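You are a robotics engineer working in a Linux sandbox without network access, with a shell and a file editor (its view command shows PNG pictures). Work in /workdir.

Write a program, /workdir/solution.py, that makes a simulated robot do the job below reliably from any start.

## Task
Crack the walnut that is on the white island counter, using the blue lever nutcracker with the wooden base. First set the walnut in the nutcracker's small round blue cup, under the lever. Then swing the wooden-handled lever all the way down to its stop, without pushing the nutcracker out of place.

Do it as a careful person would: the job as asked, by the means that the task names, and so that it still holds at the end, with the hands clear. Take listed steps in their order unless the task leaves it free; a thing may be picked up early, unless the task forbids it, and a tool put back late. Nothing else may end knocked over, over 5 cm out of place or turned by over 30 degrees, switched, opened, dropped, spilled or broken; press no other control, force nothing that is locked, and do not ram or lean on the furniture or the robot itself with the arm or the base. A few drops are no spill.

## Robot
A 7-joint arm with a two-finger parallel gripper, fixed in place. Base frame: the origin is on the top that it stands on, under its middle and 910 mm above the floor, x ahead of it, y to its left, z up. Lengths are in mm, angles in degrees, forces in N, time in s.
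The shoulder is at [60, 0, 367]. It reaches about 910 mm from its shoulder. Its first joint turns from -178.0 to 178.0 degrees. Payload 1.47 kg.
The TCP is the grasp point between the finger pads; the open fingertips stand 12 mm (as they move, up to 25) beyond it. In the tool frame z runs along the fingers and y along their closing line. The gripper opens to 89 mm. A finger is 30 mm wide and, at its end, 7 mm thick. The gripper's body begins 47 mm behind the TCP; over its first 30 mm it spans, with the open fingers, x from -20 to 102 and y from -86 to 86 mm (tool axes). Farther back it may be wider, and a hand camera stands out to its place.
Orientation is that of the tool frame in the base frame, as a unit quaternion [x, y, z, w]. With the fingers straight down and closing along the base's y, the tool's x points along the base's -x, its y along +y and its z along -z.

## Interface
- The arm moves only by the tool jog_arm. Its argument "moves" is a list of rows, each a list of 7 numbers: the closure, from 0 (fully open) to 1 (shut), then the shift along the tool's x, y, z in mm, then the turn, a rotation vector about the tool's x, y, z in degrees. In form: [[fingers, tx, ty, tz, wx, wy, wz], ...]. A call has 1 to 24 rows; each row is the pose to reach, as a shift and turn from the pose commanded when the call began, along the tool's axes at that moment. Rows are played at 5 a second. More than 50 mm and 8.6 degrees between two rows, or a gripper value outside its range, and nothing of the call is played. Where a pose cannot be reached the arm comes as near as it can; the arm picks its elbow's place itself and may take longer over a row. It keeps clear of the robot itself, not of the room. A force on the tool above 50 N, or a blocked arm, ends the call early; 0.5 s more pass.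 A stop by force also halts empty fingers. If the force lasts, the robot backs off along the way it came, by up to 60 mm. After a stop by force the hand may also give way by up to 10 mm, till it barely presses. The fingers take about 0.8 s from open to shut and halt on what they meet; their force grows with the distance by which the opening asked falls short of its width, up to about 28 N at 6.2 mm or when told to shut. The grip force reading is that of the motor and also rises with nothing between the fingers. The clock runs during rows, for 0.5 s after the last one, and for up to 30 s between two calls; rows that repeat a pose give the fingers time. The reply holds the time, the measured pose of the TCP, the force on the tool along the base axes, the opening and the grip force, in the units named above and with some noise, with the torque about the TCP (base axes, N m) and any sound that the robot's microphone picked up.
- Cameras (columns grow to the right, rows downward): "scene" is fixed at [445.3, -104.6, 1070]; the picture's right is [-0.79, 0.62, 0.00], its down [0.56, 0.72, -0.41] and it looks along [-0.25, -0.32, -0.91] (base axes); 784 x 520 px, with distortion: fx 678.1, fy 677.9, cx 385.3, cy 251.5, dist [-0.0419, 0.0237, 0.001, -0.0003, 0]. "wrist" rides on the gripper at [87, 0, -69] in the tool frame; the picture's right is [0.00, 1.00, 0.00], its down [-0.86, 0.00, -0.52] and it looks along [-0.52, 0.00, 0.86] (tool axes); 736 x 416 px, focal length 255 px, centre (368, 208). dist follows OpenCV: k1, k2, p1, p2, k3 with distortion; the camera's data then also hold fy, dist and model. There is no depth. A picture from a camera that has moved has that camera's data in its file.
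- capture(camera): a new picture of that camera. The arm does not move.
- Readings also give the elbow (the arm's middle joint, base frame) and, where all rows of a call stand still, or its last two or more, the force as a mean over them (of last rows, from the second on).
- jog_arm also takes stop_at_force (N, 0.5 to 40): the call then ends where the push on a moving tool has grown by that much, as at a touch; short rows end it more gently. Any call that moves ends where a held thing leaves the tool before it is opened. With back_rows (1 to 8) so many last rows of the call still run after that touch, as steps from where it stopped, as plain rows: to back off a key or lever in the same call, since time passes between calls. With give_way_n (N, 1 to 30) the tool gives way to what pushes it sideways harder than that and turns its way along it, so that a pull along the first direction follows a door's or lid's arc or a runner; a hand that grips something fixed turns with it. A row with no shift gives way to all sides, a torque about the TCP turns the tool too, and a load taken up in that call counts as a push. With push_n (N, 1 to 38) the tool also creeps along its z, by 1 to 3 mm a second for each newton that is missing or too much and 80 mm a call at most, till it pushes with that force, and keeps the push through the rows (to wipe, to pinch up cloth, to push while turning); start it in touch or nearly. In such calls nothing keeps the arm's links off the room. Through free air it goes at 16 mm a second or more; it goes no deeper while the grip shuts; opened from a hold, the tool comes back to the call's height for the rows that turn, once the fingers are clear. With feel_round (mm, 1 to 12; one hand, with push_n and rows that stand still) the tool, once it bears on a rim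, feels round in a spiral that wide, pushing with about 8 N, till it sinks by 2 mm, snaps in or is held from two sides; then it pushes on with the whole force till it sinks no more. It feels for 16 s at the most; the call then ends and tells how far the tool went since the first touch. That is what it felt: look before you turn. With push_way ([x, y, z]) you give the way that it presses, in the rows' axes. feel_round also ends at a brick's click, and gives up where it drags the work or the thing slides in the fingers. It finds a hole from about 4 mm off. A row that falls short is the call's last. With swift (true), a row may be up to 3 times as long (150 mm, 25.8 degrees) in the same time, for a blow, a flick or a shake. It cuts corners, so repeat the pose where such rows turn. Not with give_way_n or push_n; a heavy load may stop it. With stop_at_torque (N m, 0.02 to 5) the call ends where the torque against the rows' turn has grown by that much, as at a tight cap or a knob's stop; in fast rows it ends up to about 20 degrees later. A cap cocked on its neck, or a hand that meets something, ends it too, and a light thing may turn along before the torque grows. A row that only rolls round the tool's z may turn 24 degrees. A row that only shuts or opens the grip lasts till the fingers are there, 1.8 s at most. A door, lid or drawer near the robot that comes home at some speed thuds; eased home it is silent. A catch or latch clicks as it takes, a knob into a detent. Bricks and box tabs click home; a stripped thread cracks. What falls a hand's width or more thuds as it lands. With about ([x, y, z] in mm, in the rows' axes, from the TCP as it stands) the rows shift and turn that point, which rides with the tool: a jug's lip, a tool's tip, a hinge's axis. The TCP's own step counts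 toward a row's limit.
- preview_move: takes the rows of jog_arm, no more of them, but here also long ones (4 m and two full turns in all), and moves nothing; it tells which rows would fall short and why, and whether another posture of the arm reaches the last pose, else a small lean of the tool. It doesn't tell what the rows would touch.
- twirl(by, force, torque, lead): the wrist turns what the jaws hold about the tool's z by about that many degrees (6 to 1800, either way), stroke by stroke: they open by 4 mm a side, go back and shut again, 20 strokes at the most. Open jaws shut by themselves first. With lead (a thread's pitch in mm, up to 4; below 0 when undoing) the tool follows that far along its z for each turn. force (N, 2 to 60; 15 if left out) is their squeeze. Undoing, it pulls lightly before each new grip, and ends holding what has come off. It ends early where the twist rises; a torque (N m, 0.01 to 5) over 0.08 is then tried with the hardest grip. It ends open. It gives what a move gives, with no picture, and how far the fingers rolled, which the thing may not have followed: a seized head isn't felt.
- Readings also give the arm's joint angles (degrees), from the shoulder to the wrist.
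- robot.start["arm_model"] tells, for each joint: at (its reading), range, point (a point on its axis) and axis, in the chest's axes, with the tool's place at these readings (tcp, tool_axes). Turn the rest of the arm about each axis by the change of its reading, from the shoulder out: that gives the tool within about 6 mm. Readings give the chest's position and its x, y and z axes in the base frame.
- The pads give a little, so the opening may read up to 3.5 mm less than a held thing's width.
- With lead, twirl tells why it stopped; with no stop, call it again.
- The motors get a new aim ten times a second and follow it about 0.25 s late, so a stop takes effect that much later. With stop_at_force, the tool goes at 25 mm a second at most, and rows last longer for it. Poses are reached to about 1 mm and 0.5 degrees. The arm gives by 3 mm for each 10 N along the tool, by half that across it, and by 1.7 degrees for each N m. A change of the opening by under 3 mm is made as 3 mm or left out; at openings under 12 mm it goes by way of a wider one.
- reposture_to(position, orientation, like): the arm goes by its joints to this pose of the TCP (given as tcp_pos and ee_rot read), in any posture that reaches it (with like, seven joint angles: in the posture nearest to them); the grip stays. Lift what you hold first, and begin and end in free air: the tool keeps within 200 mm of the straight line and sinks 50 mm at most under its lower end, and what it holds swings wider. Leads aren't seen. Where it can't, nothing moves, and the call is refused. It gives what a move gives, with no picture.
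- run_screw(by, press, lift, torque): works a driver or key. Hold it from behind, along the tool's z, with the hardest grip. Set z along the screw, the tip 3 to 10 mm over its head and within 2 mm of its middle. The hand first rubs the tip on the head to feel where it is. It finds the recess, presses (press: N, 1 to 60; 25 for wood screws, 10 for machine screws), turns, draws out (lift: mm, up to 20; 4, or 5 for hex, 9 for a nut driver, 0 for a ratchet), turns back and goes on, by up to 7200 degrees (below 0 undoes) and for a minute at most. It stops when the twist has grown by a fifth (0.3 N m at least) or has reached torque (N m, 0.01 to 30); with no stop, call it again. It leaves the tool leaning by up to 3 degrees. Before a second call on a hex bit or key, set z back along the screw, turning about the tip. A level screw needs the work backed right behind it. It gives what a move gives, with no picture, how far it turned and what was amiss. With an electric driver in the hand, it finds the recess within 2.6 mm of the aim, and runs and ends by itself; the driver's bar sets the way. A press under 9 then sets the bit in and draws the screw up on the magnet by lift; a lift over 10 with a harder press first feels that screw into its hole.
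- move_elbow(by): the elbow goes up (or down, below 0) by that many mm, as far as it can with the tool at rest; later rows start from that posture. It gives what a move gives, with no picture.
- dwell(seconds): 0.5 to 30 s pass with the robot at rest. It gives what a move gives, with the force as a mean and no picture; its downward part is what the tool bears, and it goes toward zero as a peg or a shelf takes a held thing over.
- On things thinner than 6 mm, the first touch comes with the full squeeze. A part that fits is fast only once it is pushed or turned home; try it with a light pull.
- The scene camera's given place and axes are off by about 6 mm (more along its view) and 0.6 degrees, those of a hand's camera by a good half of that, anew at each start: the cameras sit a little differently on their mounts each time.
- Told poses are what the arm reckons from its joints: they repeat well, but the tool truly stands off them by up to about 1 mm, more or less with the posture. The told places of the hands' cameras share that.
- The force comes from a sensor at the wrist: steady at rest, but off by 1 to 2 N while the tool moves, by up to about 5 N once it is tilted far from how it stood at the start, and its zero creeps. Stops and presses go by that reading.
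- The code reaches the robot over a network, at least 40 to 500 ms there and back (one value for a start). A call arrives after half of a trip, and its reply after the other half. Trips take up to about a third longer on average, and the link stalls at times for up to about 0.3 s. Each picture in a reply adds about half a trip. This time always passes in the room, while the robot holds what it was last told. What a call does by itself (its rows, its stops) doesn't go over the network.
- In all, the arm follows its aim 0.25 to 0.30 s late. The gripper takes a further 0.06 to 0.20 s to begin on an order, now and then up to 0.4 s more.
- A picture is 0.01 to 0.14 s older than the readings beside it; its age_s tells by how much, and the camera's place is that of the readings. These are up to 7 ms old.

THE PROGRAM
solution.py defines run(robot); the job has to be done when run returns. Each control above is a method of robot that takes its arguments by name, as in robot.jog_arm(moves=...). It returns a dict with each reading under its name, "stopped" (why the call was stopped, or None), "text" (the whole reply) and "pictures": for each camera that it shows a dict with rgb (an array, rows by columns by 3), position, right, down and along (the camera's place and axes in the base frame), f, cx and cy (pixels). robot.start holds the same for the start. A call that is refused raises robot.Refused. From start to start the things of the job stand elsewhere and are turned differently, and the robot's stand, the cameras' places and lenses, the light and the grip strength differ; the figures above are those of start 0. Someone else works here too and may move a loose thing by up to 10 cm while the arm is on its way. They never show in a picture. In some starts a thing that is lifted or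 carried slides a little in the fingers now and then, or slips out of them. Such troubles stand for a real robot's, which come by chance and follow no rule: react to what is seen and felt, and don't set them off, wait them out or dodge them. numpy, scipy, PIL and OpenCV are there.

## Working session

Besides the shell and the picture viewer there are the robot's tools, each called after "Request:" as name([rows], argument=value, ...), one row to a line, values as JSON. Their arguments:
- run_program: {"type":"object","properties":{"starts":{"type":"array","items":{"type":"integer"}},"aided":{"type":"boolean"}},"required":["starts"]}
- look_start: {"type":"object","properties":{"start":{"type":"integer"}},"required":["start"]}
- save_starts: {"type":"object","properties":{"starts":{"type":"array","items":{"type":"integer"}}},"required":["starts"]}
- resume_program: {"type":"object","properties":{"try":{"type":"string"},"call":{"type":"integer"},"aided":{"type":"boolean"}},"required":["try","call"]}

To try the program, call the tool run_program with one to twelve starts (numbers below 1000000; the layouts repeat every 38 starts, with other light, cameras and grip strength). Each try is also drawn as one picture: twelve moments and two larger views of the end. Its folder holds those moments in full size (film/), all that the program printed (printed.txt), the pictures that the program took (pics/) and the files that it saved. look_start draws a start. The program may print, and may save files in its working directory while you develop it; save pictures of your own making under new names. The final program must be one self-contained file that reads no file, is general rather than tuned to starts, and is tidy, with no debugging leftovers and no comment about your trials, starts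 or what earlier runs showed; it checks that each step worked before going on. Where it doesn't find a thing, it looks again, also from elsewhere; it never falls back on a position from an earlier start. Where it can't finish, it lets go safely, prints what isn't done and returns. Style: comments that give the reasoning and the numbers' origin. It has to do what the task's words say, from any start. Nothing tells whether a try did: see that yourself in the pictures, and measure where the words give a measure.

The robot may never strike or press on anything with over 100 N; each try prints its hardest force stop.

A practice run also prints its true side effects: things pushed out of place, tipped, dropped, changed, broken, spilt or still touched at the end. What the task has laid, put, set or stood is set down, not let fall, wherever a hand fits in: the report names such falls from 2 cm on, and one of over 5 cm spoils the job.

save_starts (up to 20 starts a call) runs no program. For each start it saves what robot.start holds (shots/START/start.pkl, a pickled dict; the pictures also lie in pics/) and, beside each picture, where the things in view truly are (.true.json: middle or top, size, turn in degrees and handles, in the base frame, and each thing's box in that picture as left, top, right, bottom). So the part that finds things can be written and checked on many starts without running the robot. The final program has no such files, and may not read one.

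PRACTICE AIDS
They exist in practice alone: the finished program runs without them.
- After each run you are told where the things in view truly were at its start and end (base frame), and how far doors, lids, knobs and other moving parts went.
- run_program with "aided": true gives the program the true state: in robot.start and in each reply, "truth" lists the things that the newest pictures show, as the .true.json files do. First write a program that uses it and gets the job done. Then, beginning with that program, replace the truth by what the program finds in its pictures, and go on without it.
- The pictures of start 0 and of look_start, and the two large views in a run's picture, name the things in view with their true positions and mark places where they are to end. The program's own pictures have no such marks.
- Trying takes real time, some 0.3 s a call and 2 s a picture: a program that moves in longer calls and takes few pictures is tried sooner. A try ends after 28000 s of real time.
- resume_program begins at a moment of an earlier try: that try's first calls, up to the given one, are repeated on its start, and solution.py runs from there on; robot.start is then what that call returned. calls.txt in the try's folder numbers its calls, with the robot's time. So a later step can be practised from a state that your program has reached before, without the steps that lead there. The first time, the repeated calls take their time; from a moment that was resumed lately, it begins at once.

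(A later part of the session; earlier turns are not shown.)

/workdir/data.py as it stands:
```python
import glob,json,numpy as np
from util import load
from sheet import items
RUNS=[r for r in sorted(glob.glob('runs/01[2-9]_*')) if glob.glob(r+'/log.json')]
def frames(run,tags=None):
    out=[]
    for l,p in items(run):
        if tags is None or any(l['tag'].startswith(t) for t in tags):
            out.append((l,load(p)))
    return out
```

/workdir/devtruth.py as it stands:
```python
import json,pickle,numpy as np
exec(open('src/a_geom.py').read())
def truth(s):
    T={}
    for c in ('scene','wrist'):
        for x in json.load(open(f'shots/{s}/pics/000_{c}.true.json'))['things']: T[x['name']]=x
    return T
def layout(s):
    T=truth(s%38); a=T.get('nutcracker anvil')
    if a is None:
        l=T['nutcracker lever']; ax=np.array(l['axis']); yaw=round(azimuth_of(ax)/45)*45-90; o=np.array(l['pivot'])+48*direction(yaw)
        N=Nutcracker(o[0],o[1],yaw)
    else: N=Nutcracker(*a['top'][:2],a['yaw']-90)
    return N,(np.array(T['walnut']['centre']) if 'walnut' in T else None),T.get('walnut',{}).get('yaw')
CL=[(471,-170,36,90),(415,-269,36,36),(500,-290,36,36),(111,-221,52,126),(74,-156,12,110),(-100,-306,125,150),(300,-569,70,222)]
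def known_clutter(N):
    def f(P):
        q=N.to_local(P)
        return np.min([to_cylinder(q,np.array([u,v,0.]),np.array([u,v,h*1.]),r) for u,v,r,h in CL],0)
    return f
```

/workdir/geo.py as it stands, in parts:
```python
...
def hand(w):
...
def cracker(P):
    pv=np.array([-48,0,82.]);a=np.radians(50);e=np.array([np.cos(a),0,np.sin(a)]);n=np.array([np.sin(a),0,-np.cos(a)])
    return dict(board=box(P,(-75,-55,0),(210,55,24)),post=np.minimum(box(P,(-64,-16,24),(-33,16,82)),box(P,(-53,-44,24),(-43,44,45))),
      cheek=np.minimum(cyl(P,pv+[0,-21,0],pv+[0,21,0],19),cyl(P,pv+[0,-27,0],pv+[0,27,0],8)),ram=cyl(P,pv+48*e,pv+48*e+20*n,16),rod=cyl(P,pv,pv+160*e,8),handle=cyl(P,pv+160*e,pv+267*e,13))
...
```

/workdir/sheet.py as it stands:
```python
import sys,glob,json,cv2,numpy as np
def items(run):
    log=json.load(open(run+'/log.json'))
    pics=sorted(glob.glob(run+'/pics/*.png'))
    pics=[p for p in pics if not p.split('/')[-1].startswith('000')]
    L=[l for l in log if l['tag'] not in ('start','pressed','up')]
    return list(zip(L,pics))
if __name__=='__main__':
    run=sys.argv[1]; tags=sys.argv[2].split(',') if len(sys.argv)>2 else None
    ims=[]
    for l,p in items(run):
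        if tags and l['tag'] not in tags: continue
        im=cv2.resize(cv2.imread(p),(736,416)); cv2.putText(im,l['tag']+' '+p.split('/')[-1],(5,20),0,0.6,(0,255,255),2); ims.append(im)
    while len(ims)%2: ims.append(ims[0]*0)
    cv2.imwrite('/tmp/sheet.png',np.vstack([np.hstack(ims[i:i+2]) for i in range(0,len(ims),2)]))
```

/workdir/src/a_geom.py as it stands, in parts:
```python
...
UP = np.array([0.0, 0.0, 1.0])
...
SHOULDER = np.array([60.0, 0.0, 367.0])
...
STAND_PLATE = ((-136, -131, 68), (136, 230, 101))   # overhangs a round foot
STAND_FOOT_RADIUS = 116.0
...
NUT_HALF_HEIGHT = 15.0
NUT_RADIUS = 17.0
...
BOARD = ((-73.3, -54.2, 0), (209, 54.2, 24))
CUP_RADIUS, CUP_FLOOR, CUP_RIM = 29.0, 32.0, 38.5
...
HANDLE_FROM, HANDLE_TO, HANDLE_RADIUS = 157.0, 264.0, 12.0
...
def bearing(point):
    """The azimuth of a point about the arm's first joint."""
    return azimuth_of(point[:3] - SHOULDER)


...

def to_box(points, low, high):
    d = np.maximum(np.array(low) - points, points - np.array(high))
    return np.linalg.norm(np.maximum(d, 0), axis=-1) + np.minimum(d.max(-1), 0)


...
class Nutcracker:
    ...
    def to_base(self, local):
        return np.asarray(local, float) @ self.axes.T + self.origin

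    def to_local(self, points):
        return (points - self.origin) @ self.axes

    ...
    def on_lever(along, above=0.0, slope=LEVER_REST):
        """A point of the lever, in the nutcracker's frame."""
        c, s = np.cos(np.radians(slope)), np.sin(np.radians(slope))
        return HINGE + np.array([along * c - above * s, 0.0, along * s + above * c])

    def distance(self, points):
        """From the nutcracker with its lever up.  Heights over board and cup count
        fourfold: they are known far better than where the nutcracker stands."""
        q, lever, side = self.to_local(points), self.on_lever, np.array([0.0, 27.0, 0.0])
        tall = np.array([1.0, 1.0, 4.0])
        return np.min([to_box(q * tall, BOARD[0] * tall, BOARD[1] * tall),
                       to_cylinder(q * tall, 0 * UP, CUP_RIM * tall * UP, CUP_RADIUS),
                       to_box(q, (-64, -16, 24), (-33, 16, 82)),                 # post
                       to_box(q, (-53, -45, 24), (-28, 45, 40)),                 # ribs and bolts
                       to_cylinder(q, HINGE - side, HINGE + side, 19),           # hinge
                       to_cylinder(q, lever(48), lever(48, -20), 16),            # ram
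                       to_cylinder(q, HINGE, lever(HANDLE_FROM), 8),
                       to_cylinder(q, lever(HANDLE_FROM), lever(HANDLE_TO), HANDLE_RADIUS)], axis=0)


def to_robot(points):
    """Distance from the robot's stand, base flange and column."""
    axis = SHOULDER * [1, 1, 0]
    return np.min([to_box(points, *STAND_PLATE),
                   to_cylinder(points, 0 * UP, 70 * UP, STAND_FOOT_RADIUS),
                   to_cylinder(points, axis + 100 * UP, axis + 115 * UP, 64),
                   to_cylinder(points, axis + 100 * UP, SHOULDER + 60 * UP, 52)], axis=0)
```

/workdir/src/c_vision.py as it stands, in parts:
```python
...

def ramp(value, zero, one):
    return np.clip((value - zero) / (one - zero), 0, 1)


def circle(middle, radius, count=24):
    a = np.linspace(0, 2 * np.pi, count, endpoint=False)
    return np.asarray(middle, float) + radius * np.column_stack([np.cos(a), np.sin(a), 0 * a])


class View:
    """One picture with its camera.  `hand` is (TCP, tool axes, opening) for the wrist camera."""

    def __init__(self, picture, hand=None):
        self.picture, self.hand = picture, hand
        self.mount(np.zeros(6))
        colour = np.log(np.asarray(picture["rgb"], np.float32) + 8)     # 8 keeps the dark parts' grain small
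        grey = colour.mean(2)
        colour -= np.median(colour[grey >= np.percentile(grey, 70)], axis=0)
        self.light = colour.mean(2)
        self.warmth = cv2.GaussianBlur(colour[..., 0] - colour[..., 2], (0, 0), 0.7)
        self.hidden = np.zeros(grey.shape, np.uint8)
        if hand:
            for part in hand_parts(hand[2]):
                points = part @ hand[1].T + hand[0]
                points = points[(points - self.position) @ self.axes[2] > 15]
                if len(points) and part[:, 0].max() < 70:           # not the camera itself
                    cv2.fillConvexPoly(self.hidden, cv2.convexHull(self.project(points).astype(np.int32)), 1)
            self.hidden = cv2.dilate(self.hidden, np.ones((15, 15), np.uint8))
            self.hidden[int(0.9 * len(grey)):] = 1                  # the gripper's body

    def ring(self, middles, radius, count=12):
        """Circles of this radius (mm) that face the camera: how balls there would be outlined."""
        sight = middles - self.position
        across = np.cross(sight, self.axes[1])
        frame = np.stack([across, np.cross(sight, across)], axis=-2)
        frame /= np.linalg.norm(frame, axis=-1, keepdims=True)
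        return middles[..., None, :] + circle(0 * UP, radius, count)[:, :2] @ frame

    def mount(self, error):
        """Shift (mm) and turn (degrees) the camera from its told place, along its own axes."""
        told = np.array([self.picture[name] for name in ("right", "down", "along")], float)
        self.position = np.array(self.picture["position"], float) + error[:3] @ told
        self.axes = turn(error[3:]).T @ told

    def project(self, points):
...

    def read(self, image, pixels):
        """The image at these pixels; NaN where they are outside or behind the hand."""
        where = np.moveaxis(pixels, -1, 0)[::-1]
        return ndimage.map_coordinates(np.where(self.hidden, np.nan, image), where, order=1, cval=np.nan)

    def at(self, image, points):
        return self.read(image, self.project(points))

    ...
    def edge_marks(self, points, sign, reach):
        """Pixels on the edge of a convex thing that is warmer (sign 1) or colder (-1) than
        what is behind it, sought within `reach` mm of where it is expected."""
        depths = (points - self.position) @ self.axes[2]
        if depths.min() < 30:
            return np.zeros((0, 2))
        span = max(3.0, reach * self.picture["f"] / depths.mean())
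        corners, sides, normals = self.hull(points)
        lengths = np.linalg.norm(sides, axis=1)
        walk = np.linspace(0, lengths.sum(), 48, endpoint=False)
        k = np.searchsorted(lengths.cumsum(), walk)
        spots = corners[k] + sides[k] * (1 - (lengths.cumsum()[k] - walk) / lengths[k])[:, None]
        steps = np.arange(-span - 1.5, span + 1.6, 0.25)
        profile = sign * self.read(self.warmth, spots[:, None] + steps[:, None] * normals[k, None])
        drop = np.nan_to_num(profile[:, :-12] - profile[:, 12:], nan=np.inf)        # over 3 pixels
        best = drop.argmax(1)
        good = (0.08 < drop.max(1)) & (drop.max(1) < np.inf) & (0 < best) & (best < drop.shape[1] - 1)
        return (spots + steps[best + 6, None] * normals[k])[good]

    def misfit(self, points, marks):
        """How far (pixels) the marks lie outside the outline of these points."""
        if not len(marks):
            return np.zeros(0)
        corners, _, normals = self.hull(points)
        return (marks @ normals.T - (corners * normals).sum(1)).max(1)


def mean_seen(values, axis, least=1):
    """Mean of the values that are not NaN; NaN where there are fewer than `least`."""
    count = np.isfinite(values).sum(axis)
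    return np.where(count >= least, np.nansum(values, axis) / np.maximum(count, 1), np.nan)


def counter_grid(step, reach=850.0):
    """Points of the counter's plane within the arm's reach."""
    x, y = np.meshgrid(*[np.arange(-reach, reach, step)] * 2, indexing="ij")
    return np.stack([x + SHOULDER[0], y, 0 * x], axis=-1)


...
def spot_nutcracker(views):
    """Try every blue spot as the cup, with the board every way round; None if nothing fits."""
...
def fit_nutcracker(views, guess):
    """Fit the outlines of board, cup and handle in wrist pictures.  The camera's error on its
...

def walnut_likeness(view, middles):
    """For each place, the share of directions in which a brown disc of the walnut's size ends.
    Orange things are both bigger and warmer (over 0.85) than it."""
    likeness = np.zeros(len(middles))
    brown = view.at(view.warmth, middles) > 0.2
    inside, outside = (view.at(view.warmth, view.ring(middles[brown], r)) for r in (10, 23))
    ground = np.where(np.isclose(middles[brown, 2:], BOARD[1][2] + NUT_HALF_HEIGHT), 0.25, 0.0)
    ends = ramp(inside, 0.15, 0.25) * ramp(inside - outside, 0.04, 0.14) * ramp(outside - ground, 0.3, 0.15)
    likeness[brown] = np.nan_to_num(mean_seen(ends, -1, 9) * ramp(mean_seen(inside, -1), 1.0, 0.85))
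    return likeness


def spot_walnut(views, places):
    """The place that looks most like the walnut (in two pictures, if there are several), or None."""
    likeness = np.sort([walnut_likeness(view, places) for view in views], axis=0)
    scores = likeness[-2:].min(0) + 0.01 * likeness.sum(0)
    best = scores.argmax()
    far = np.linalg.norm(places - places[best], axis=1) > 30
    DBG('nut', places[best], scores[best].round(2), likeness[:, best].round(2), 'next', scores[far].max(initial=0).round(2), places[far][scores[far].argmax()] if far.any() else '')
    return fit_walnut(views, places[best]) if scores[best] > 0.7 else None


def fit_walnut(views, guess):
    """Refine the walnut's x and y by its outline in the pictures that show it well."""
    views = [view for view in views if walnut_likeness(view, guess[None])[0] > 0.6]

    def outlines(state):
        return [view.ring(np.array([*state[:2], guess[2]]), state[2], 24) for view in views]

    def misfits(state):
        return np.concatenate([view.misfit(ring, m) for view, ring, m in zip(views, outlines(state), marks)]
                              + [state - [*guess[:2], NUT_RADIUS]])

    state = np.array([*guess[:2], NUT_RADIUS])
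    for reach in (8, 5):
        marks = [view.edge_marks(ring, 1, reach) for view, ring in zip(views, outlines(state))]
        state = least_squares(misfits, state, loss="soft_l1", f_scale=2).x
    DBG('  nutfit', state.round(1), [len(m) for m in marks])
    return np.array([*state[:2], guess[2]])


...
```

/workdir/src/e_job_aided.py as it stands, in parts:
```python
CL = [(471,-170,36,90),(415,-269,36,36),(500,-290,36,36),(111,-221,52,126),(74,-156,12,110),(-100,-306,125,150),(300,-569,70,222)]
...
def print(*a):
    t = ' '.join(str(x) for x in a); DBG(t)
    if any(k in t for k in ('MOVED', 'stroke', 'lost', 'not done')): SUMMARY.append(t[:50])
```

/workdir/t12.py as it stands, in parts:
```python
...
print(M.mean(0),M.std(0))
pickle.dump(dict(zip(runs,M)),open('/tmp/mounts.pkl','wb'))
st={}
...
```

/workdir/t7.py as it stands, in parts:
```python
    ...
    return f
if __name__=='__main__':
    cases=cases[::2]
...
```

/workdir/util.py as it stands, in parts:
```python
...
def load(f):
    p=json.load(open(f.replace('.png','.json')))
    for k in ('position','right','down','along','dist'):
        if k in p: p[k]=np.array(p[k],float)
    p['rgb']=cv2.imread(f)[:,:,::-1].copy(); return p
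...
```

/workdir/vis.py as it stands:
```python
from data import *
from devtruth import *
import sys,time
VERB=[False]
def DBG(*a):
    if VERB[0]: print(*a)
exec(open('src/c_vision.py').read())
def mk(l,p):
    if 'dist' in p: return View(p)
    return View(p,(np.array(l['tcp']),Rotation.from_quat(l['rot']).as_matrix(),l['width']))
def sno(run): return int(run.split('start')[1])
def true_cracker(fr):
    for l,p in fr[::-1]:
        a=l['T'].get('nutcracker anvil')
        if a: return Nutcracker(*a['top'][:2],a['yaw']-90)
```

View /tmp/sheet.png

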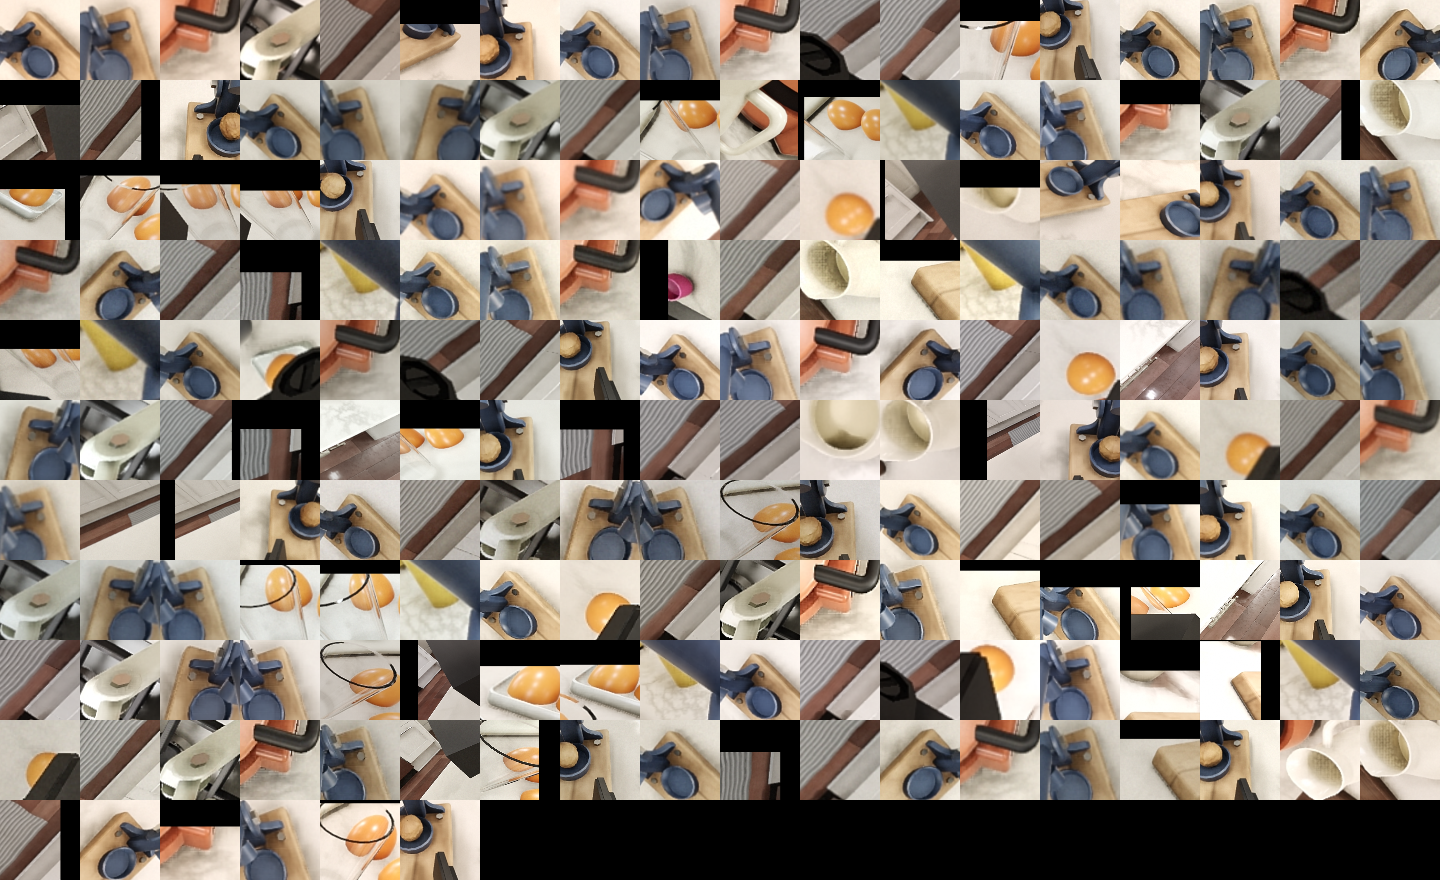

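```bash
cd /workdir && python3 - <<'E'
s=open('src/c_vision.py').read()
a=s.index("def walnut_likeness")
s=s[:a]+'''def walnut_likeness(view, middles):
    """For each place, the share of directions in which a brown disc of the walnut's size ends.
    Orange things are warmer than it (over 0.85), the floor's wood is redder."""
    likeness = np.zeros(len(middles))
    brown = (view.at(view.warmth, middles) > 0.2) & (view.at(view.redness, middles) < 0.05)
    inside, outside = (view.at(view.warmth, view.ring(middles[brown], r)) for r in (10, 23))
    ground = np.where(np.isclose(middles[brown, 2:], BOARD[1][2] + NUT_HALF_HEIGHT), 0.25, 0.0)
    ends = ramp(inside, 0.15, 0.25) * ramp(inside - outside, 0.04, 0.14) * ramp(outside - ground, 0.3, 0.15)
    likeness[brown] = np.nan_to_num(mean_seen(ends, -1, 9) * ramp(mean_seen(inside, -1), 1.0, 0.85))
    return likeness


def fit_walnut(views, guess):
    """Fit a ball's outline at the guess's height.  Returns its middle and, for each
    picture, the share of the outline along which an edge lies within 2.5 mm."""
    def misfits(state):
        middle = np.array([*state[:2], guess[2]])
        return [view.misfit(view.ring(middle, state[2], 24), m) * view.pixel_size(guess) for view, m in zip(views, marks)]

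    start = state = np.array([*guess[:2], NUT_RADIUS])
    for reach in (8, 6):
        marks = [view.edge_marks(view.ring(np.array([*state[:2], guess[2]]), state[2], 24), 1, reach) for view in views]
        state = least_squares(lambda s: np.concatenate([*misfits(s), 0.3 * (s - start)]), state, loss="soft_l1",
                              bounds=([-np.inf, -np.inf, NUT_RADIUS - 2.5], [np.inf, np.inf, NUT_RADIUS + 2.5])).x
    return np.array([*state[:2], guess[2]]), np.array([(np.abs(m) < 2.5).sum() / EDGE_MARKS for m in misfits(state)])


def spot_walnut(views, places):
    """The walnut's middle, sought at these places, or None.  Of several pictures two must show it."""
    likeness = np.array([walnut_likeness(view, places) for view in views])
    needed = min(2, len(views))
    scores = np.sort(likeness, axis=0)[-needed]
    scores = np.where(scores > 0.6, scores + 0.1 * likeness.sum(0), 0)
    found = []
    while scores.any() and len(found) < 6:
        k = scores.argmax()
        middle, roundness = fit_walnut([v for v, like in zip(views, likeness[:, k]) if like > 0.6], places[k])
        found.append((np.sort(roundness)[-needed] * np.sort(likeness[:, k])[-needed], middle))
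        scores[np.linalg.norm(places - places[k], axis=1) < 25] = 0
    DBG('nut', [(round(float(q), 2), m.round().tolist()) for q, m in found])
    quality, middle = max(found, key=lambda entry: entry[0], default=(0, None))
    return middle if quality > 0.6 else None


def resting_places(cracker):
    """Where the walnut's middle can be: over the counter, the board or the cup's floor."""
    places = counter_grid(4, 750).reshape(-1, 3)
    local = cracker.to_local(places)
    places[to_box(local + UP, *BOARD) < 0, 2] = BOARD[1][2]
    places[np.linalg.norm(local, axis=1) < CUP_RADIUS, 2] = CUP_FLOOR
    by_the_post = (local[:, 0] < -CUP_RADIUS / 2) & (to_box(local + UP, *BOARD) < NUT_RADIUS)
    return places[~by_the_post] + NUT_HALF_HEIGHT * UP
'''
s=s.replace('''        self.hidden = np.zeros(grey.shape''','''        self.redness = cv2.GaussianBlur(colour @ np.float32([1, -2, 1]), (0, 0), 1.5)     # below 0 for yellowish browns
        self.hidden = np.zeros(grey.shape''')
s=s.replace('''    def read(self, image, pixels):''','''    def pixel_size(self, point):
        """In mm, at this point."""
        return (point - self.position) @ self.axes[2] / self.picture["f"]

    def read(self, image, pixels):''')
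s=s.replace('''        depths = (points - self.position) @ self.axes[2]
        if depths.min() < 30:
            return np.zeros((0, 2))
        span = max(3.0, reach * self.picture["f"] / depths.mean())
''','''        if ((points - self.position) @ self.axes[2]).min() < 30:
            return np.zeros((0, 2))
        span = max(3.0, reach / self.pixel_size(points.mean(0)))
''').replace("lengths.sum(), 48,","lengths.sum(), EDGE_MARKS,").replace("def ramp(","EDGE_MARKS = 48     # sought round each outline\n\n\ndef ramp(")
open('src/c_vision.py','w').write(s)
E
cat > t15.py <<'E'
from vis import *
import vis
np.set_printoptions(suppress=True,linewidth=160,precision=2)
MM=pickle.load(open('/tmp/mounts.pkl','rb'))
crops=[];FP=[];TP=[];LOG=[]
vis.DBG=lambda *a: LOG.append(a)
def crop(v,q,t):
    px=v.project(q); r=np.linalg.norm(v.project(v.ring(q,17))[0]-px)
    M=np.array([[r*3/40,0,px[0]-r*3],[0,r*3/40,px[1]-r*3]])
    c=cv2.warpAffine(v.picture['rgb'][:,:,::-1].copy(),M,(80,80),flags=cv2.WARP_INVERSE_MAP|cv2.INTER_LINEAR)
    cv2.putText(c,t,(2,12),0,0.45,(255,0,0) if t[0]=='T' else (0,0,255),1); crops.append(c)
for run in MM:
    fr=frames(run); N=true_cracker(fr); P=resting_places(N)
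    for l,p in fr:
        if l['tag'][:6] in('survey','look10','look40','placed','again','lost'):
            v=mk(l,p); v.mount(MM[run]); LOG.clear(); spot_walnut([v],P)
            if 'walnut' not in l['T']: continue
            tr=np.array(l['T']['walnut']['centre'])
            vis_=any(t['name']=='walnut' for t in l['truth']); tq=0
            for q,m in LOG[0][1]:
                if np.linalg.norm(np.array(m)-tr)<12: tq=max(tq,q)
                else:
                    FP.append(q)
                    if q>0.55: crop(v,np.array(m),'F%.2f'%q)
            if vis_ and np.isfinite(v.at(v.warmth,tr[None]))[0]:
                TP.append(tq)
                if tq<0.7: crop(v,tr,'T%.2f'%tq)
print(len(TP),len(FP))
print(np.percentile(TP,[0,2,10,20,50,90,98,100],axis=0)); print(np.percentile(FP,[0,2,10,50,90,98,100],axis=0))
while len(crops)%18: crops.append(crops[0]*0)
cv2.imwrite('/tmp/sheet.png',np.vstack([np.hstack(crops[i:i+18]) for i in range(0,len(crops),18)]))
E
time python3 t15.py
```

```text
226 521
[0.   0.47 0.85 0.92 1.   1.   1.   1.  ]
[0.   0.   0.19 0.31 0.43 0.59 1.  ]
real	0m31.092s
user	0m52.997s
sys	0m0.149s
```

View /tmp/sheet.png

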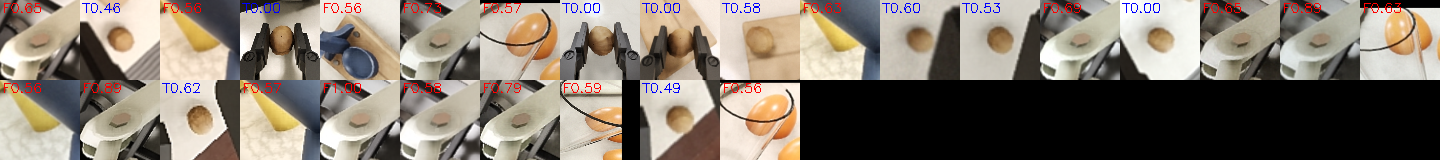

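```bash
cd /workdir && cat > t16.py <<'E'
from vis import *
import sys
ims=[]
for run,tag in [('019_start20','survey3'),('019_start20','survey4'),('015_start12','survey3'),('019_start33','survey3'),('015_start16','survey4'),('019_start25','survey3')]:
    l,p=frames('runs/'+run,[tag])[0]; v=mk(l,p)
    L=cv2.GaussianBlur(v.light,(0,0),1.0)
    g=np.hypot(cv2.Sobel(L,cv2.CV_32F,1,0),cv2.Sobel(L,cv2.CV_32F,0,1))/8
    W=cv2.GaussianBlur(v.warmth,(0,0),1.5)
    print(run,np.percentile(g[v.light>-0.15],[25,50,75,90]),np.percentile(W[v.light>-0.15],[5,25,50,75,95]))
    im=np.stack([np.clip(-L/0.6,0,1),np.clip(g/0.03,0,1),np.clip(np.abs(W)/0.12,0,1)],-1)
    ims.append(np.hstack([p['rgb'][:,:,::-1],(im*255).astype(np.uint8)]))
cv2.imwrite('/tmp/sheet.png',np.vstack(ims[:4]))
E
python3 t16.py
```

```text
019_start20 [0.00286137 0.00489475 0.00906234 0.02098547] [-0.02036302 -0.00186584  0.00781879  0.02084315  0.06727281]
019_start20 [0.00257443 0.00445331 0.00866762 0.02063494] [-0.01740907 -0.00357513  0.00785213  0.02021002  0.06594958]
015_start12 [0.00183034 0.00352483 0.00830542 0.02267931] [-0.05229748 -0.00534378  0.01440182  0.02397677  0.06768668]
019_start33 [0.00256963 0.00451232 0.00887602 0.02200947] [-0.0137122   0.0010141   0.00861778  0.01661575  0.04965038]
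015_start16 [0.00133381 0.00254269 0.00583155 0.01647137] [-0.06795082 -0.01404332  0.01563428  0.03107198  0.06321513]
019_start25 [0.00146277 0.00329238 0.0080239  0.02210573] [-0.0259265  -0.0050587   0.00231332  0.01036018  0.04279112]
```

View /tmp/sheet.png

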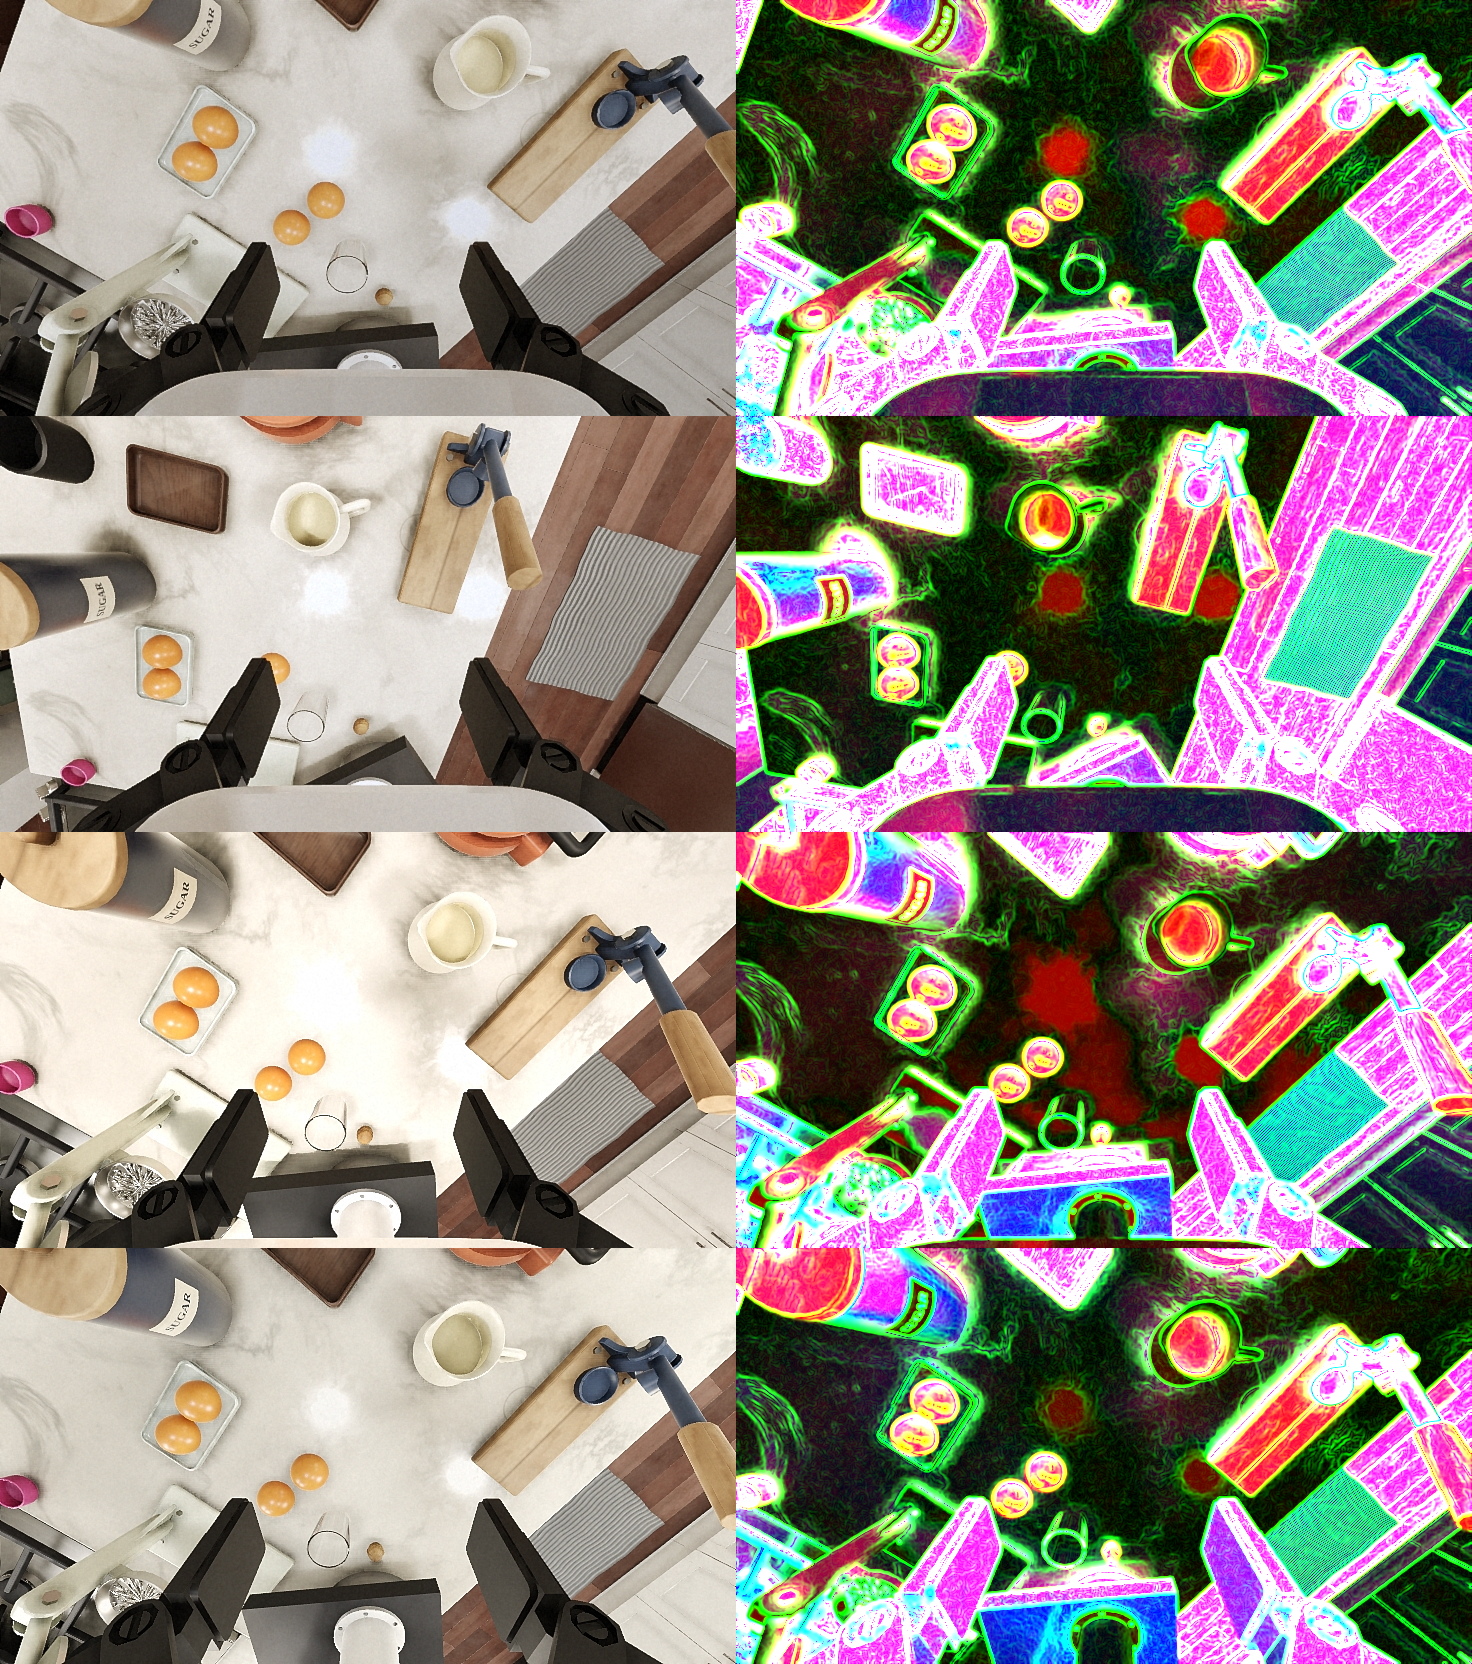

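```bash
cd /workdir && cat > src/c2_clutter.py <<'E'


# ---------------------------------------------------------------------------
# Mapping the other things on the counter
# ---------------------------------------------------------------------------

CELL = 6.0          # of the map; a drinking glass's rim shows about this wide


def bare_counter(view):
    """Pixels of wide, pale, colourless areas without edges.  The marble's veins and the
    grain change the light by under 1.8 % a pixel; outlines of glass and china by more."""
    slope = ndimage.gaussian_gradient_magnitude(view.light, 1.2)
    bare = (slope < 0.018) & (np.abs(ndimage.gaussian_filter(view.warmth, 1.5)) < 0.13) & (view.light > -0.6)
    labels, _ = ndimage.label(ndimage.binary_erosion(bare, border_value=1))
    return (labels > 0) & (np.bincount(labels.ravel())[labels] > 2000)


def counter_top(views, bare):
    """Corners of the island's top: the hull of the places that mostly look bare."""
    grid = counter_grid(2 * CELL)
    share = mean_seen(np.array([view.at(mask.astype(float), grid) for view, mask in zip(views, bare)]), 0, 2)
    labels, _ = ndimage.label(share > 0.7)
    top = grid[labels == 1 + np.bincount(labels.ravel())[1:].argmax()]
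    return top[cv2.convexHull(top[:, :2].astype(np.float32), returnPoints=False)[:, 0]]


class Clutter:
    """Carves the space over the counter: a cell is free if any picture shows bare counter
    through it, and taken if three or more show an unknown thing there."""

    def __init__(self, views, cracker, nuts):
        bare = [bare_counter(view) for view in views]
        self.top = top = counter_top(views, bare)
        grid = counter_grid(CELL, 750)
        self.corner = grid[0, 0]
        polygon = np.round((top - self.corner)[:, 1::-1] / CELL).astype(np.int32)
        on_top = cv2.fillConvexPoly(np.zeros(grid.shape[:2], np.uint8), polygon, 1)
        levels = np.arange(0, 300, CELL)
        index = np.argwhere((on_top[..., None] > 0) & (levels > 10))
        votes = np.zeros(len(index))
        for view, mask in zip(views, bare):
            known = np.zeros(mask.shape, np.uint8)
            for part in [*cracker.outlines(), *stand_outlines(), *(view.ring(nut, 24) for nut in nuts)]:
                view.paint(known, part)
            rows, columns = np.indices(mask.shape)
            ground = np.round((view.ground(columns, rows) - self.corner)[..., :2] / CELL)
            over_top = ndimage.map_coordinates(on_top, np.moveaxis(ground, -1, 0), order=0) > 0
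            evidence = np.where(mask, -np.inf, over_top & (known == 0))
            evidence[view.hidden > 0] = 0
            pixels = view.project(self.corner + CELL * index)
            votes += ndimage.map_coordinates(np.maximum(evidence, -99), pixels.T[::-1], order=0)
            index, votes = index[votes >= 0], votes[votes >= 0]
        taken = np.zeros((*on_top.shape, len(levels)), bool)
        taken[tuple(index[votes >= 3].T)] = True
        self.raw = taken
E
python3 - <<'E'
s=open('/workdir/src/c_vision.py').read()
s=s.replace('''    def pixel_size(self''','''    def ground(self, columns, rows):
        """Where the rays of these pixels meet the counter's plane (far off, if they rise)."""
        p = self.picture
        rays = np.stack([(columns - p["cx"]) / p["f"], (rows - p["cy"]) / p["f"], np.ones(rows.shape)], -1) @ self.axes
        return self.position + rays * self.position[2] / np.maximum(-rays[..., 2:], 1e-3)

    def paint(self, mask, points):
        """Fill the outline of a convex thing in a mask."""
        points = points[(points - self.position) @ self.axes[2] > 15]
        if len(points):
            cv2.fillConvexPoly(mask, cv2.convexHull(self.project(points).astype(np.int32)), 1)

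    def pixel_size(self''')
s=s.replace('''                points = part @ hand[1].T + hand[0]
                points = points[(points - self.position) @ self.axes[2] > 15]
                if len(points) and part[:, 0].max() < 70:           # not the camera itself
                    cv2.fillConvexPoly(self.hidden, cv2.convexHull(self.project(points).astype(np.int32)), 1)
''','''                if part[:, 0].max() < 70:                           # not the camera itself
                    self.paint(self.hidden, part @ hand[1].T + hand[0])
''')
open('/workdir/src/c_vision.py','w').write(s)
s=open('/workdir/src/a_geom.py').read()
s=s.replace('''def to_robot(points):''','''def stand_outlines():
    """Corners of the convex parts of the robot's stand and column."""
    axis = SHOULDER * [1, 1, 0]
    return [corners(*STAND_PLATE), np.vstack([circle(z * UP, STAND_FOOT_RADIUS) for z in (0, 70)]),
            np.vstack([circle(axis + z * UP, 64) for z in (100, 300)])]


def to_robot(points):''')
s=s.replace('''    def distance(self, points):
        """From the nutcracker with''','''    def outlines(self):
        """Corners of convex shapes that cover it."""
        lever = [self.on_lever(along, above) + [0, side, 0] for along in (0, HANDLE_TO) for above in (-13, 13) for side in (-13, 13)]
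        return [self.to_base(part) for part in (corners(*BOARD), corners((-70, -30, 24), (0, 30, 130)), lever)]

    def distance(self, points):
        """From the nutcracker with''')
s=s.replace('''def to_box(''','''def circle(middle, radius, count=24):
    a = np.linspace(0, 2 * np.pi, count, endpoint=False)
    return np.asarray(middle, float) + radius * np.column_stack([np.cos(a), np.sin(a), 0 * a])


def corners(low, high):
    return np.array(list(itertools.product(*zip(low, high))), float)


def to_box(''',1)
open('/workdir/src/a_geom.py','w').write(s)
s=open('/workdir/src/c_vision.py').read()
a=s.index("def circle("); b=s.index("class View")
open('/workdir/src/c_vision.py','w').write(s[:a]+s[b:])
s=open('/workdir/vis.py').read()
s=s.replace("exec(open('src/c_vision.py').read())","exec(open('src/c_vision.py').read()); exec(open('src/c2_clutter.py').read())")
open('/workdir/vis.py','w').write(s)
E
cat > t17.py <<'E'
from vis import *
import sys
MM=pickle.load(open('/tmp/mounts.pkl','rb'))
def draw(C,N,nut,vol,label,S=4):
    h=np.where(vol.any(2),vol.shape[2]-1-np.argmax(vol[:,:,::-1],2),0)*CELL
    im=cv2.applyColorMap(np.clip(h/300*255,0,255).astype(np.uint8),cv2.COLORMAP_JET); im[h==0]=255
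    im=cv2.resize(im,None,fx=S,fy=S,interpolation=cv2.INTER_NEAREST)
    px=lambda P:np.round((np.atleast_2d(P)-C.corner)[:,1::-1]/CELL*S+S/2).astype(np.int32)
    for u,v,r,hh in CL: cv2.polylines(im,[px(N.to_base(circle([u,v,0],r)))],True,(0,0,0),1)
    for P in [N.outlines()[0],stand_outlines()[0],circle(nut,17),C.top]: cv2.polylines(im,[cv2.convexHull(px(P))],True,(0,0,200),1)
    im=np.ascontiguousarray(im[15*S:-30*S,:150*S]); cv2.putText(im,label,(5,15),0,0.5,(0,0,0),1)
    return im
if __name__=='__main__':
  ims=[]
  for run in sys.argv[1:]:
    run='runs/'+run
    fr=frames(run); N=true_cracker(fr); S=[(l,p) for l,p in fr if l['tag'].startswith('survey')]
    V=[mk(l,p) for l,p in S]; c,m=fit_nutcracker(V,spot_nutcracker(V)); nut=np.array(S[-1][0]['T']['walnut']['centre'])
    t=time.time(); C=Clutter(V,c,[nut]); print(time.time()-t)
    ims.append(draw(C,N,nut,C.raw,run))
  cv2.imwrite('/tmp/sheet.png',np.vstack([np.hstack(ims[i:i+3]) for i in range(0,len(ims),3)]))
E
python3 t17.py 019_start20 015_start12 019_start33 015_start16 019_start25 019_start4
```

```text
0.4723021984100342
0.44275665283203125
0.35616445541381836
0.4389641284942627
0.408829927444458
0.37085437774658203
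```

View /tmp/sheet.png

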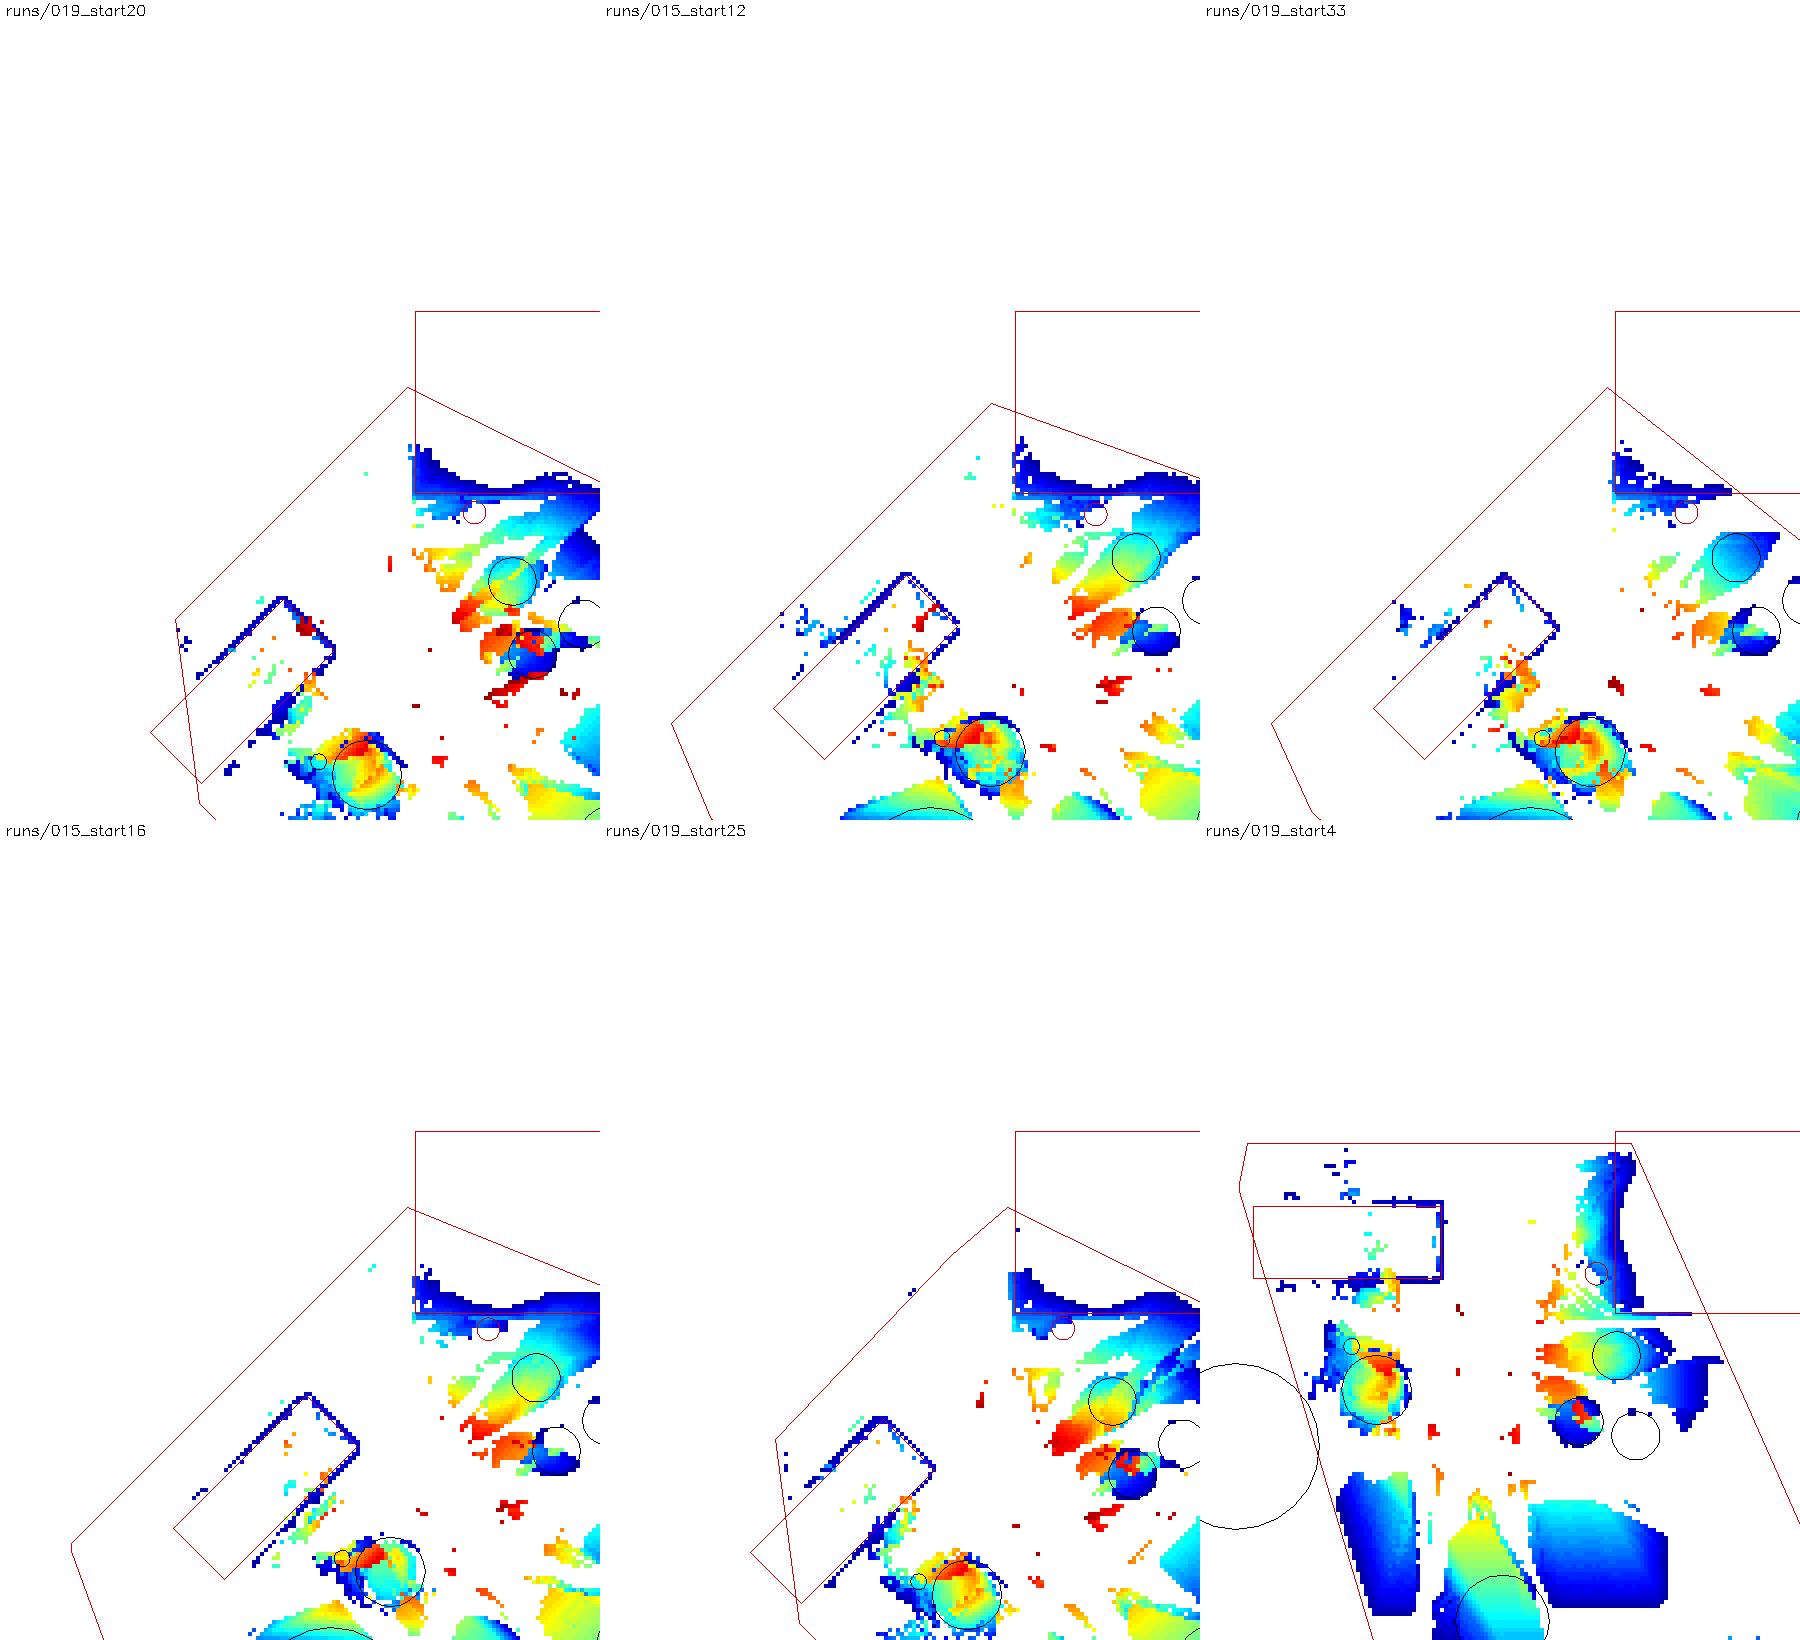

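```bash
cd /workdir && python3 sheet.py runs/019_start33 survey2,survey3,scene,survey4 && python3 - <<'E'
from vis import *
for run in ['runs/019_start20','runs/019_start33','runs/019_start4','runs/019_start21']:
    fr=frames(run); N=true_cracker(fr); print(run,N.place,N.to_local(SHOULDER),bearing(N.origin))
# bolt of the press in start20: survey2 (36,718-416), survey3 (813-736,733-416)
fr=frames('runs/019_start20',['survey2','survey3']); N=true_cracker(frames('runs/019_start20'))
V=[mk(l,p) for l,p in fr]; px=[(36,302),(77,317)]
r=least_squares(lambda X:np.concatenate([v.project(X)-p for v,p in zip(V,px)]),[300,100,100]); print(r.x,r.fun,N.to_local(r.x),bearing(r.x),np.linalg.norm((r.x-SHOULDER)[:2]))
E
```

```text
runs/019_start20 [ 481. -438. -225.] [607.40472504 -12.02081528 367.        ] -46.13376148811398
runs/019_start33 [ 446. -403. -225.] [557.90725036 -12.02081528 367.        ] -46.23431884109505
runs/019_start4 [  30. -600.   90.] [600. -30. 367.] -92.86240522611175
runs/019_start21 [  30. -650.   90.] [650. -30. 367.] -92.64254529406472
[329.36725371 305.37208164 212.26876566] [ 1.29088602 -3.52530517 -1.79741152  2.80915267] [ 632.86398302 -418.42289672  212.26876566] 48.58463789035929 407.19875443995227
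```

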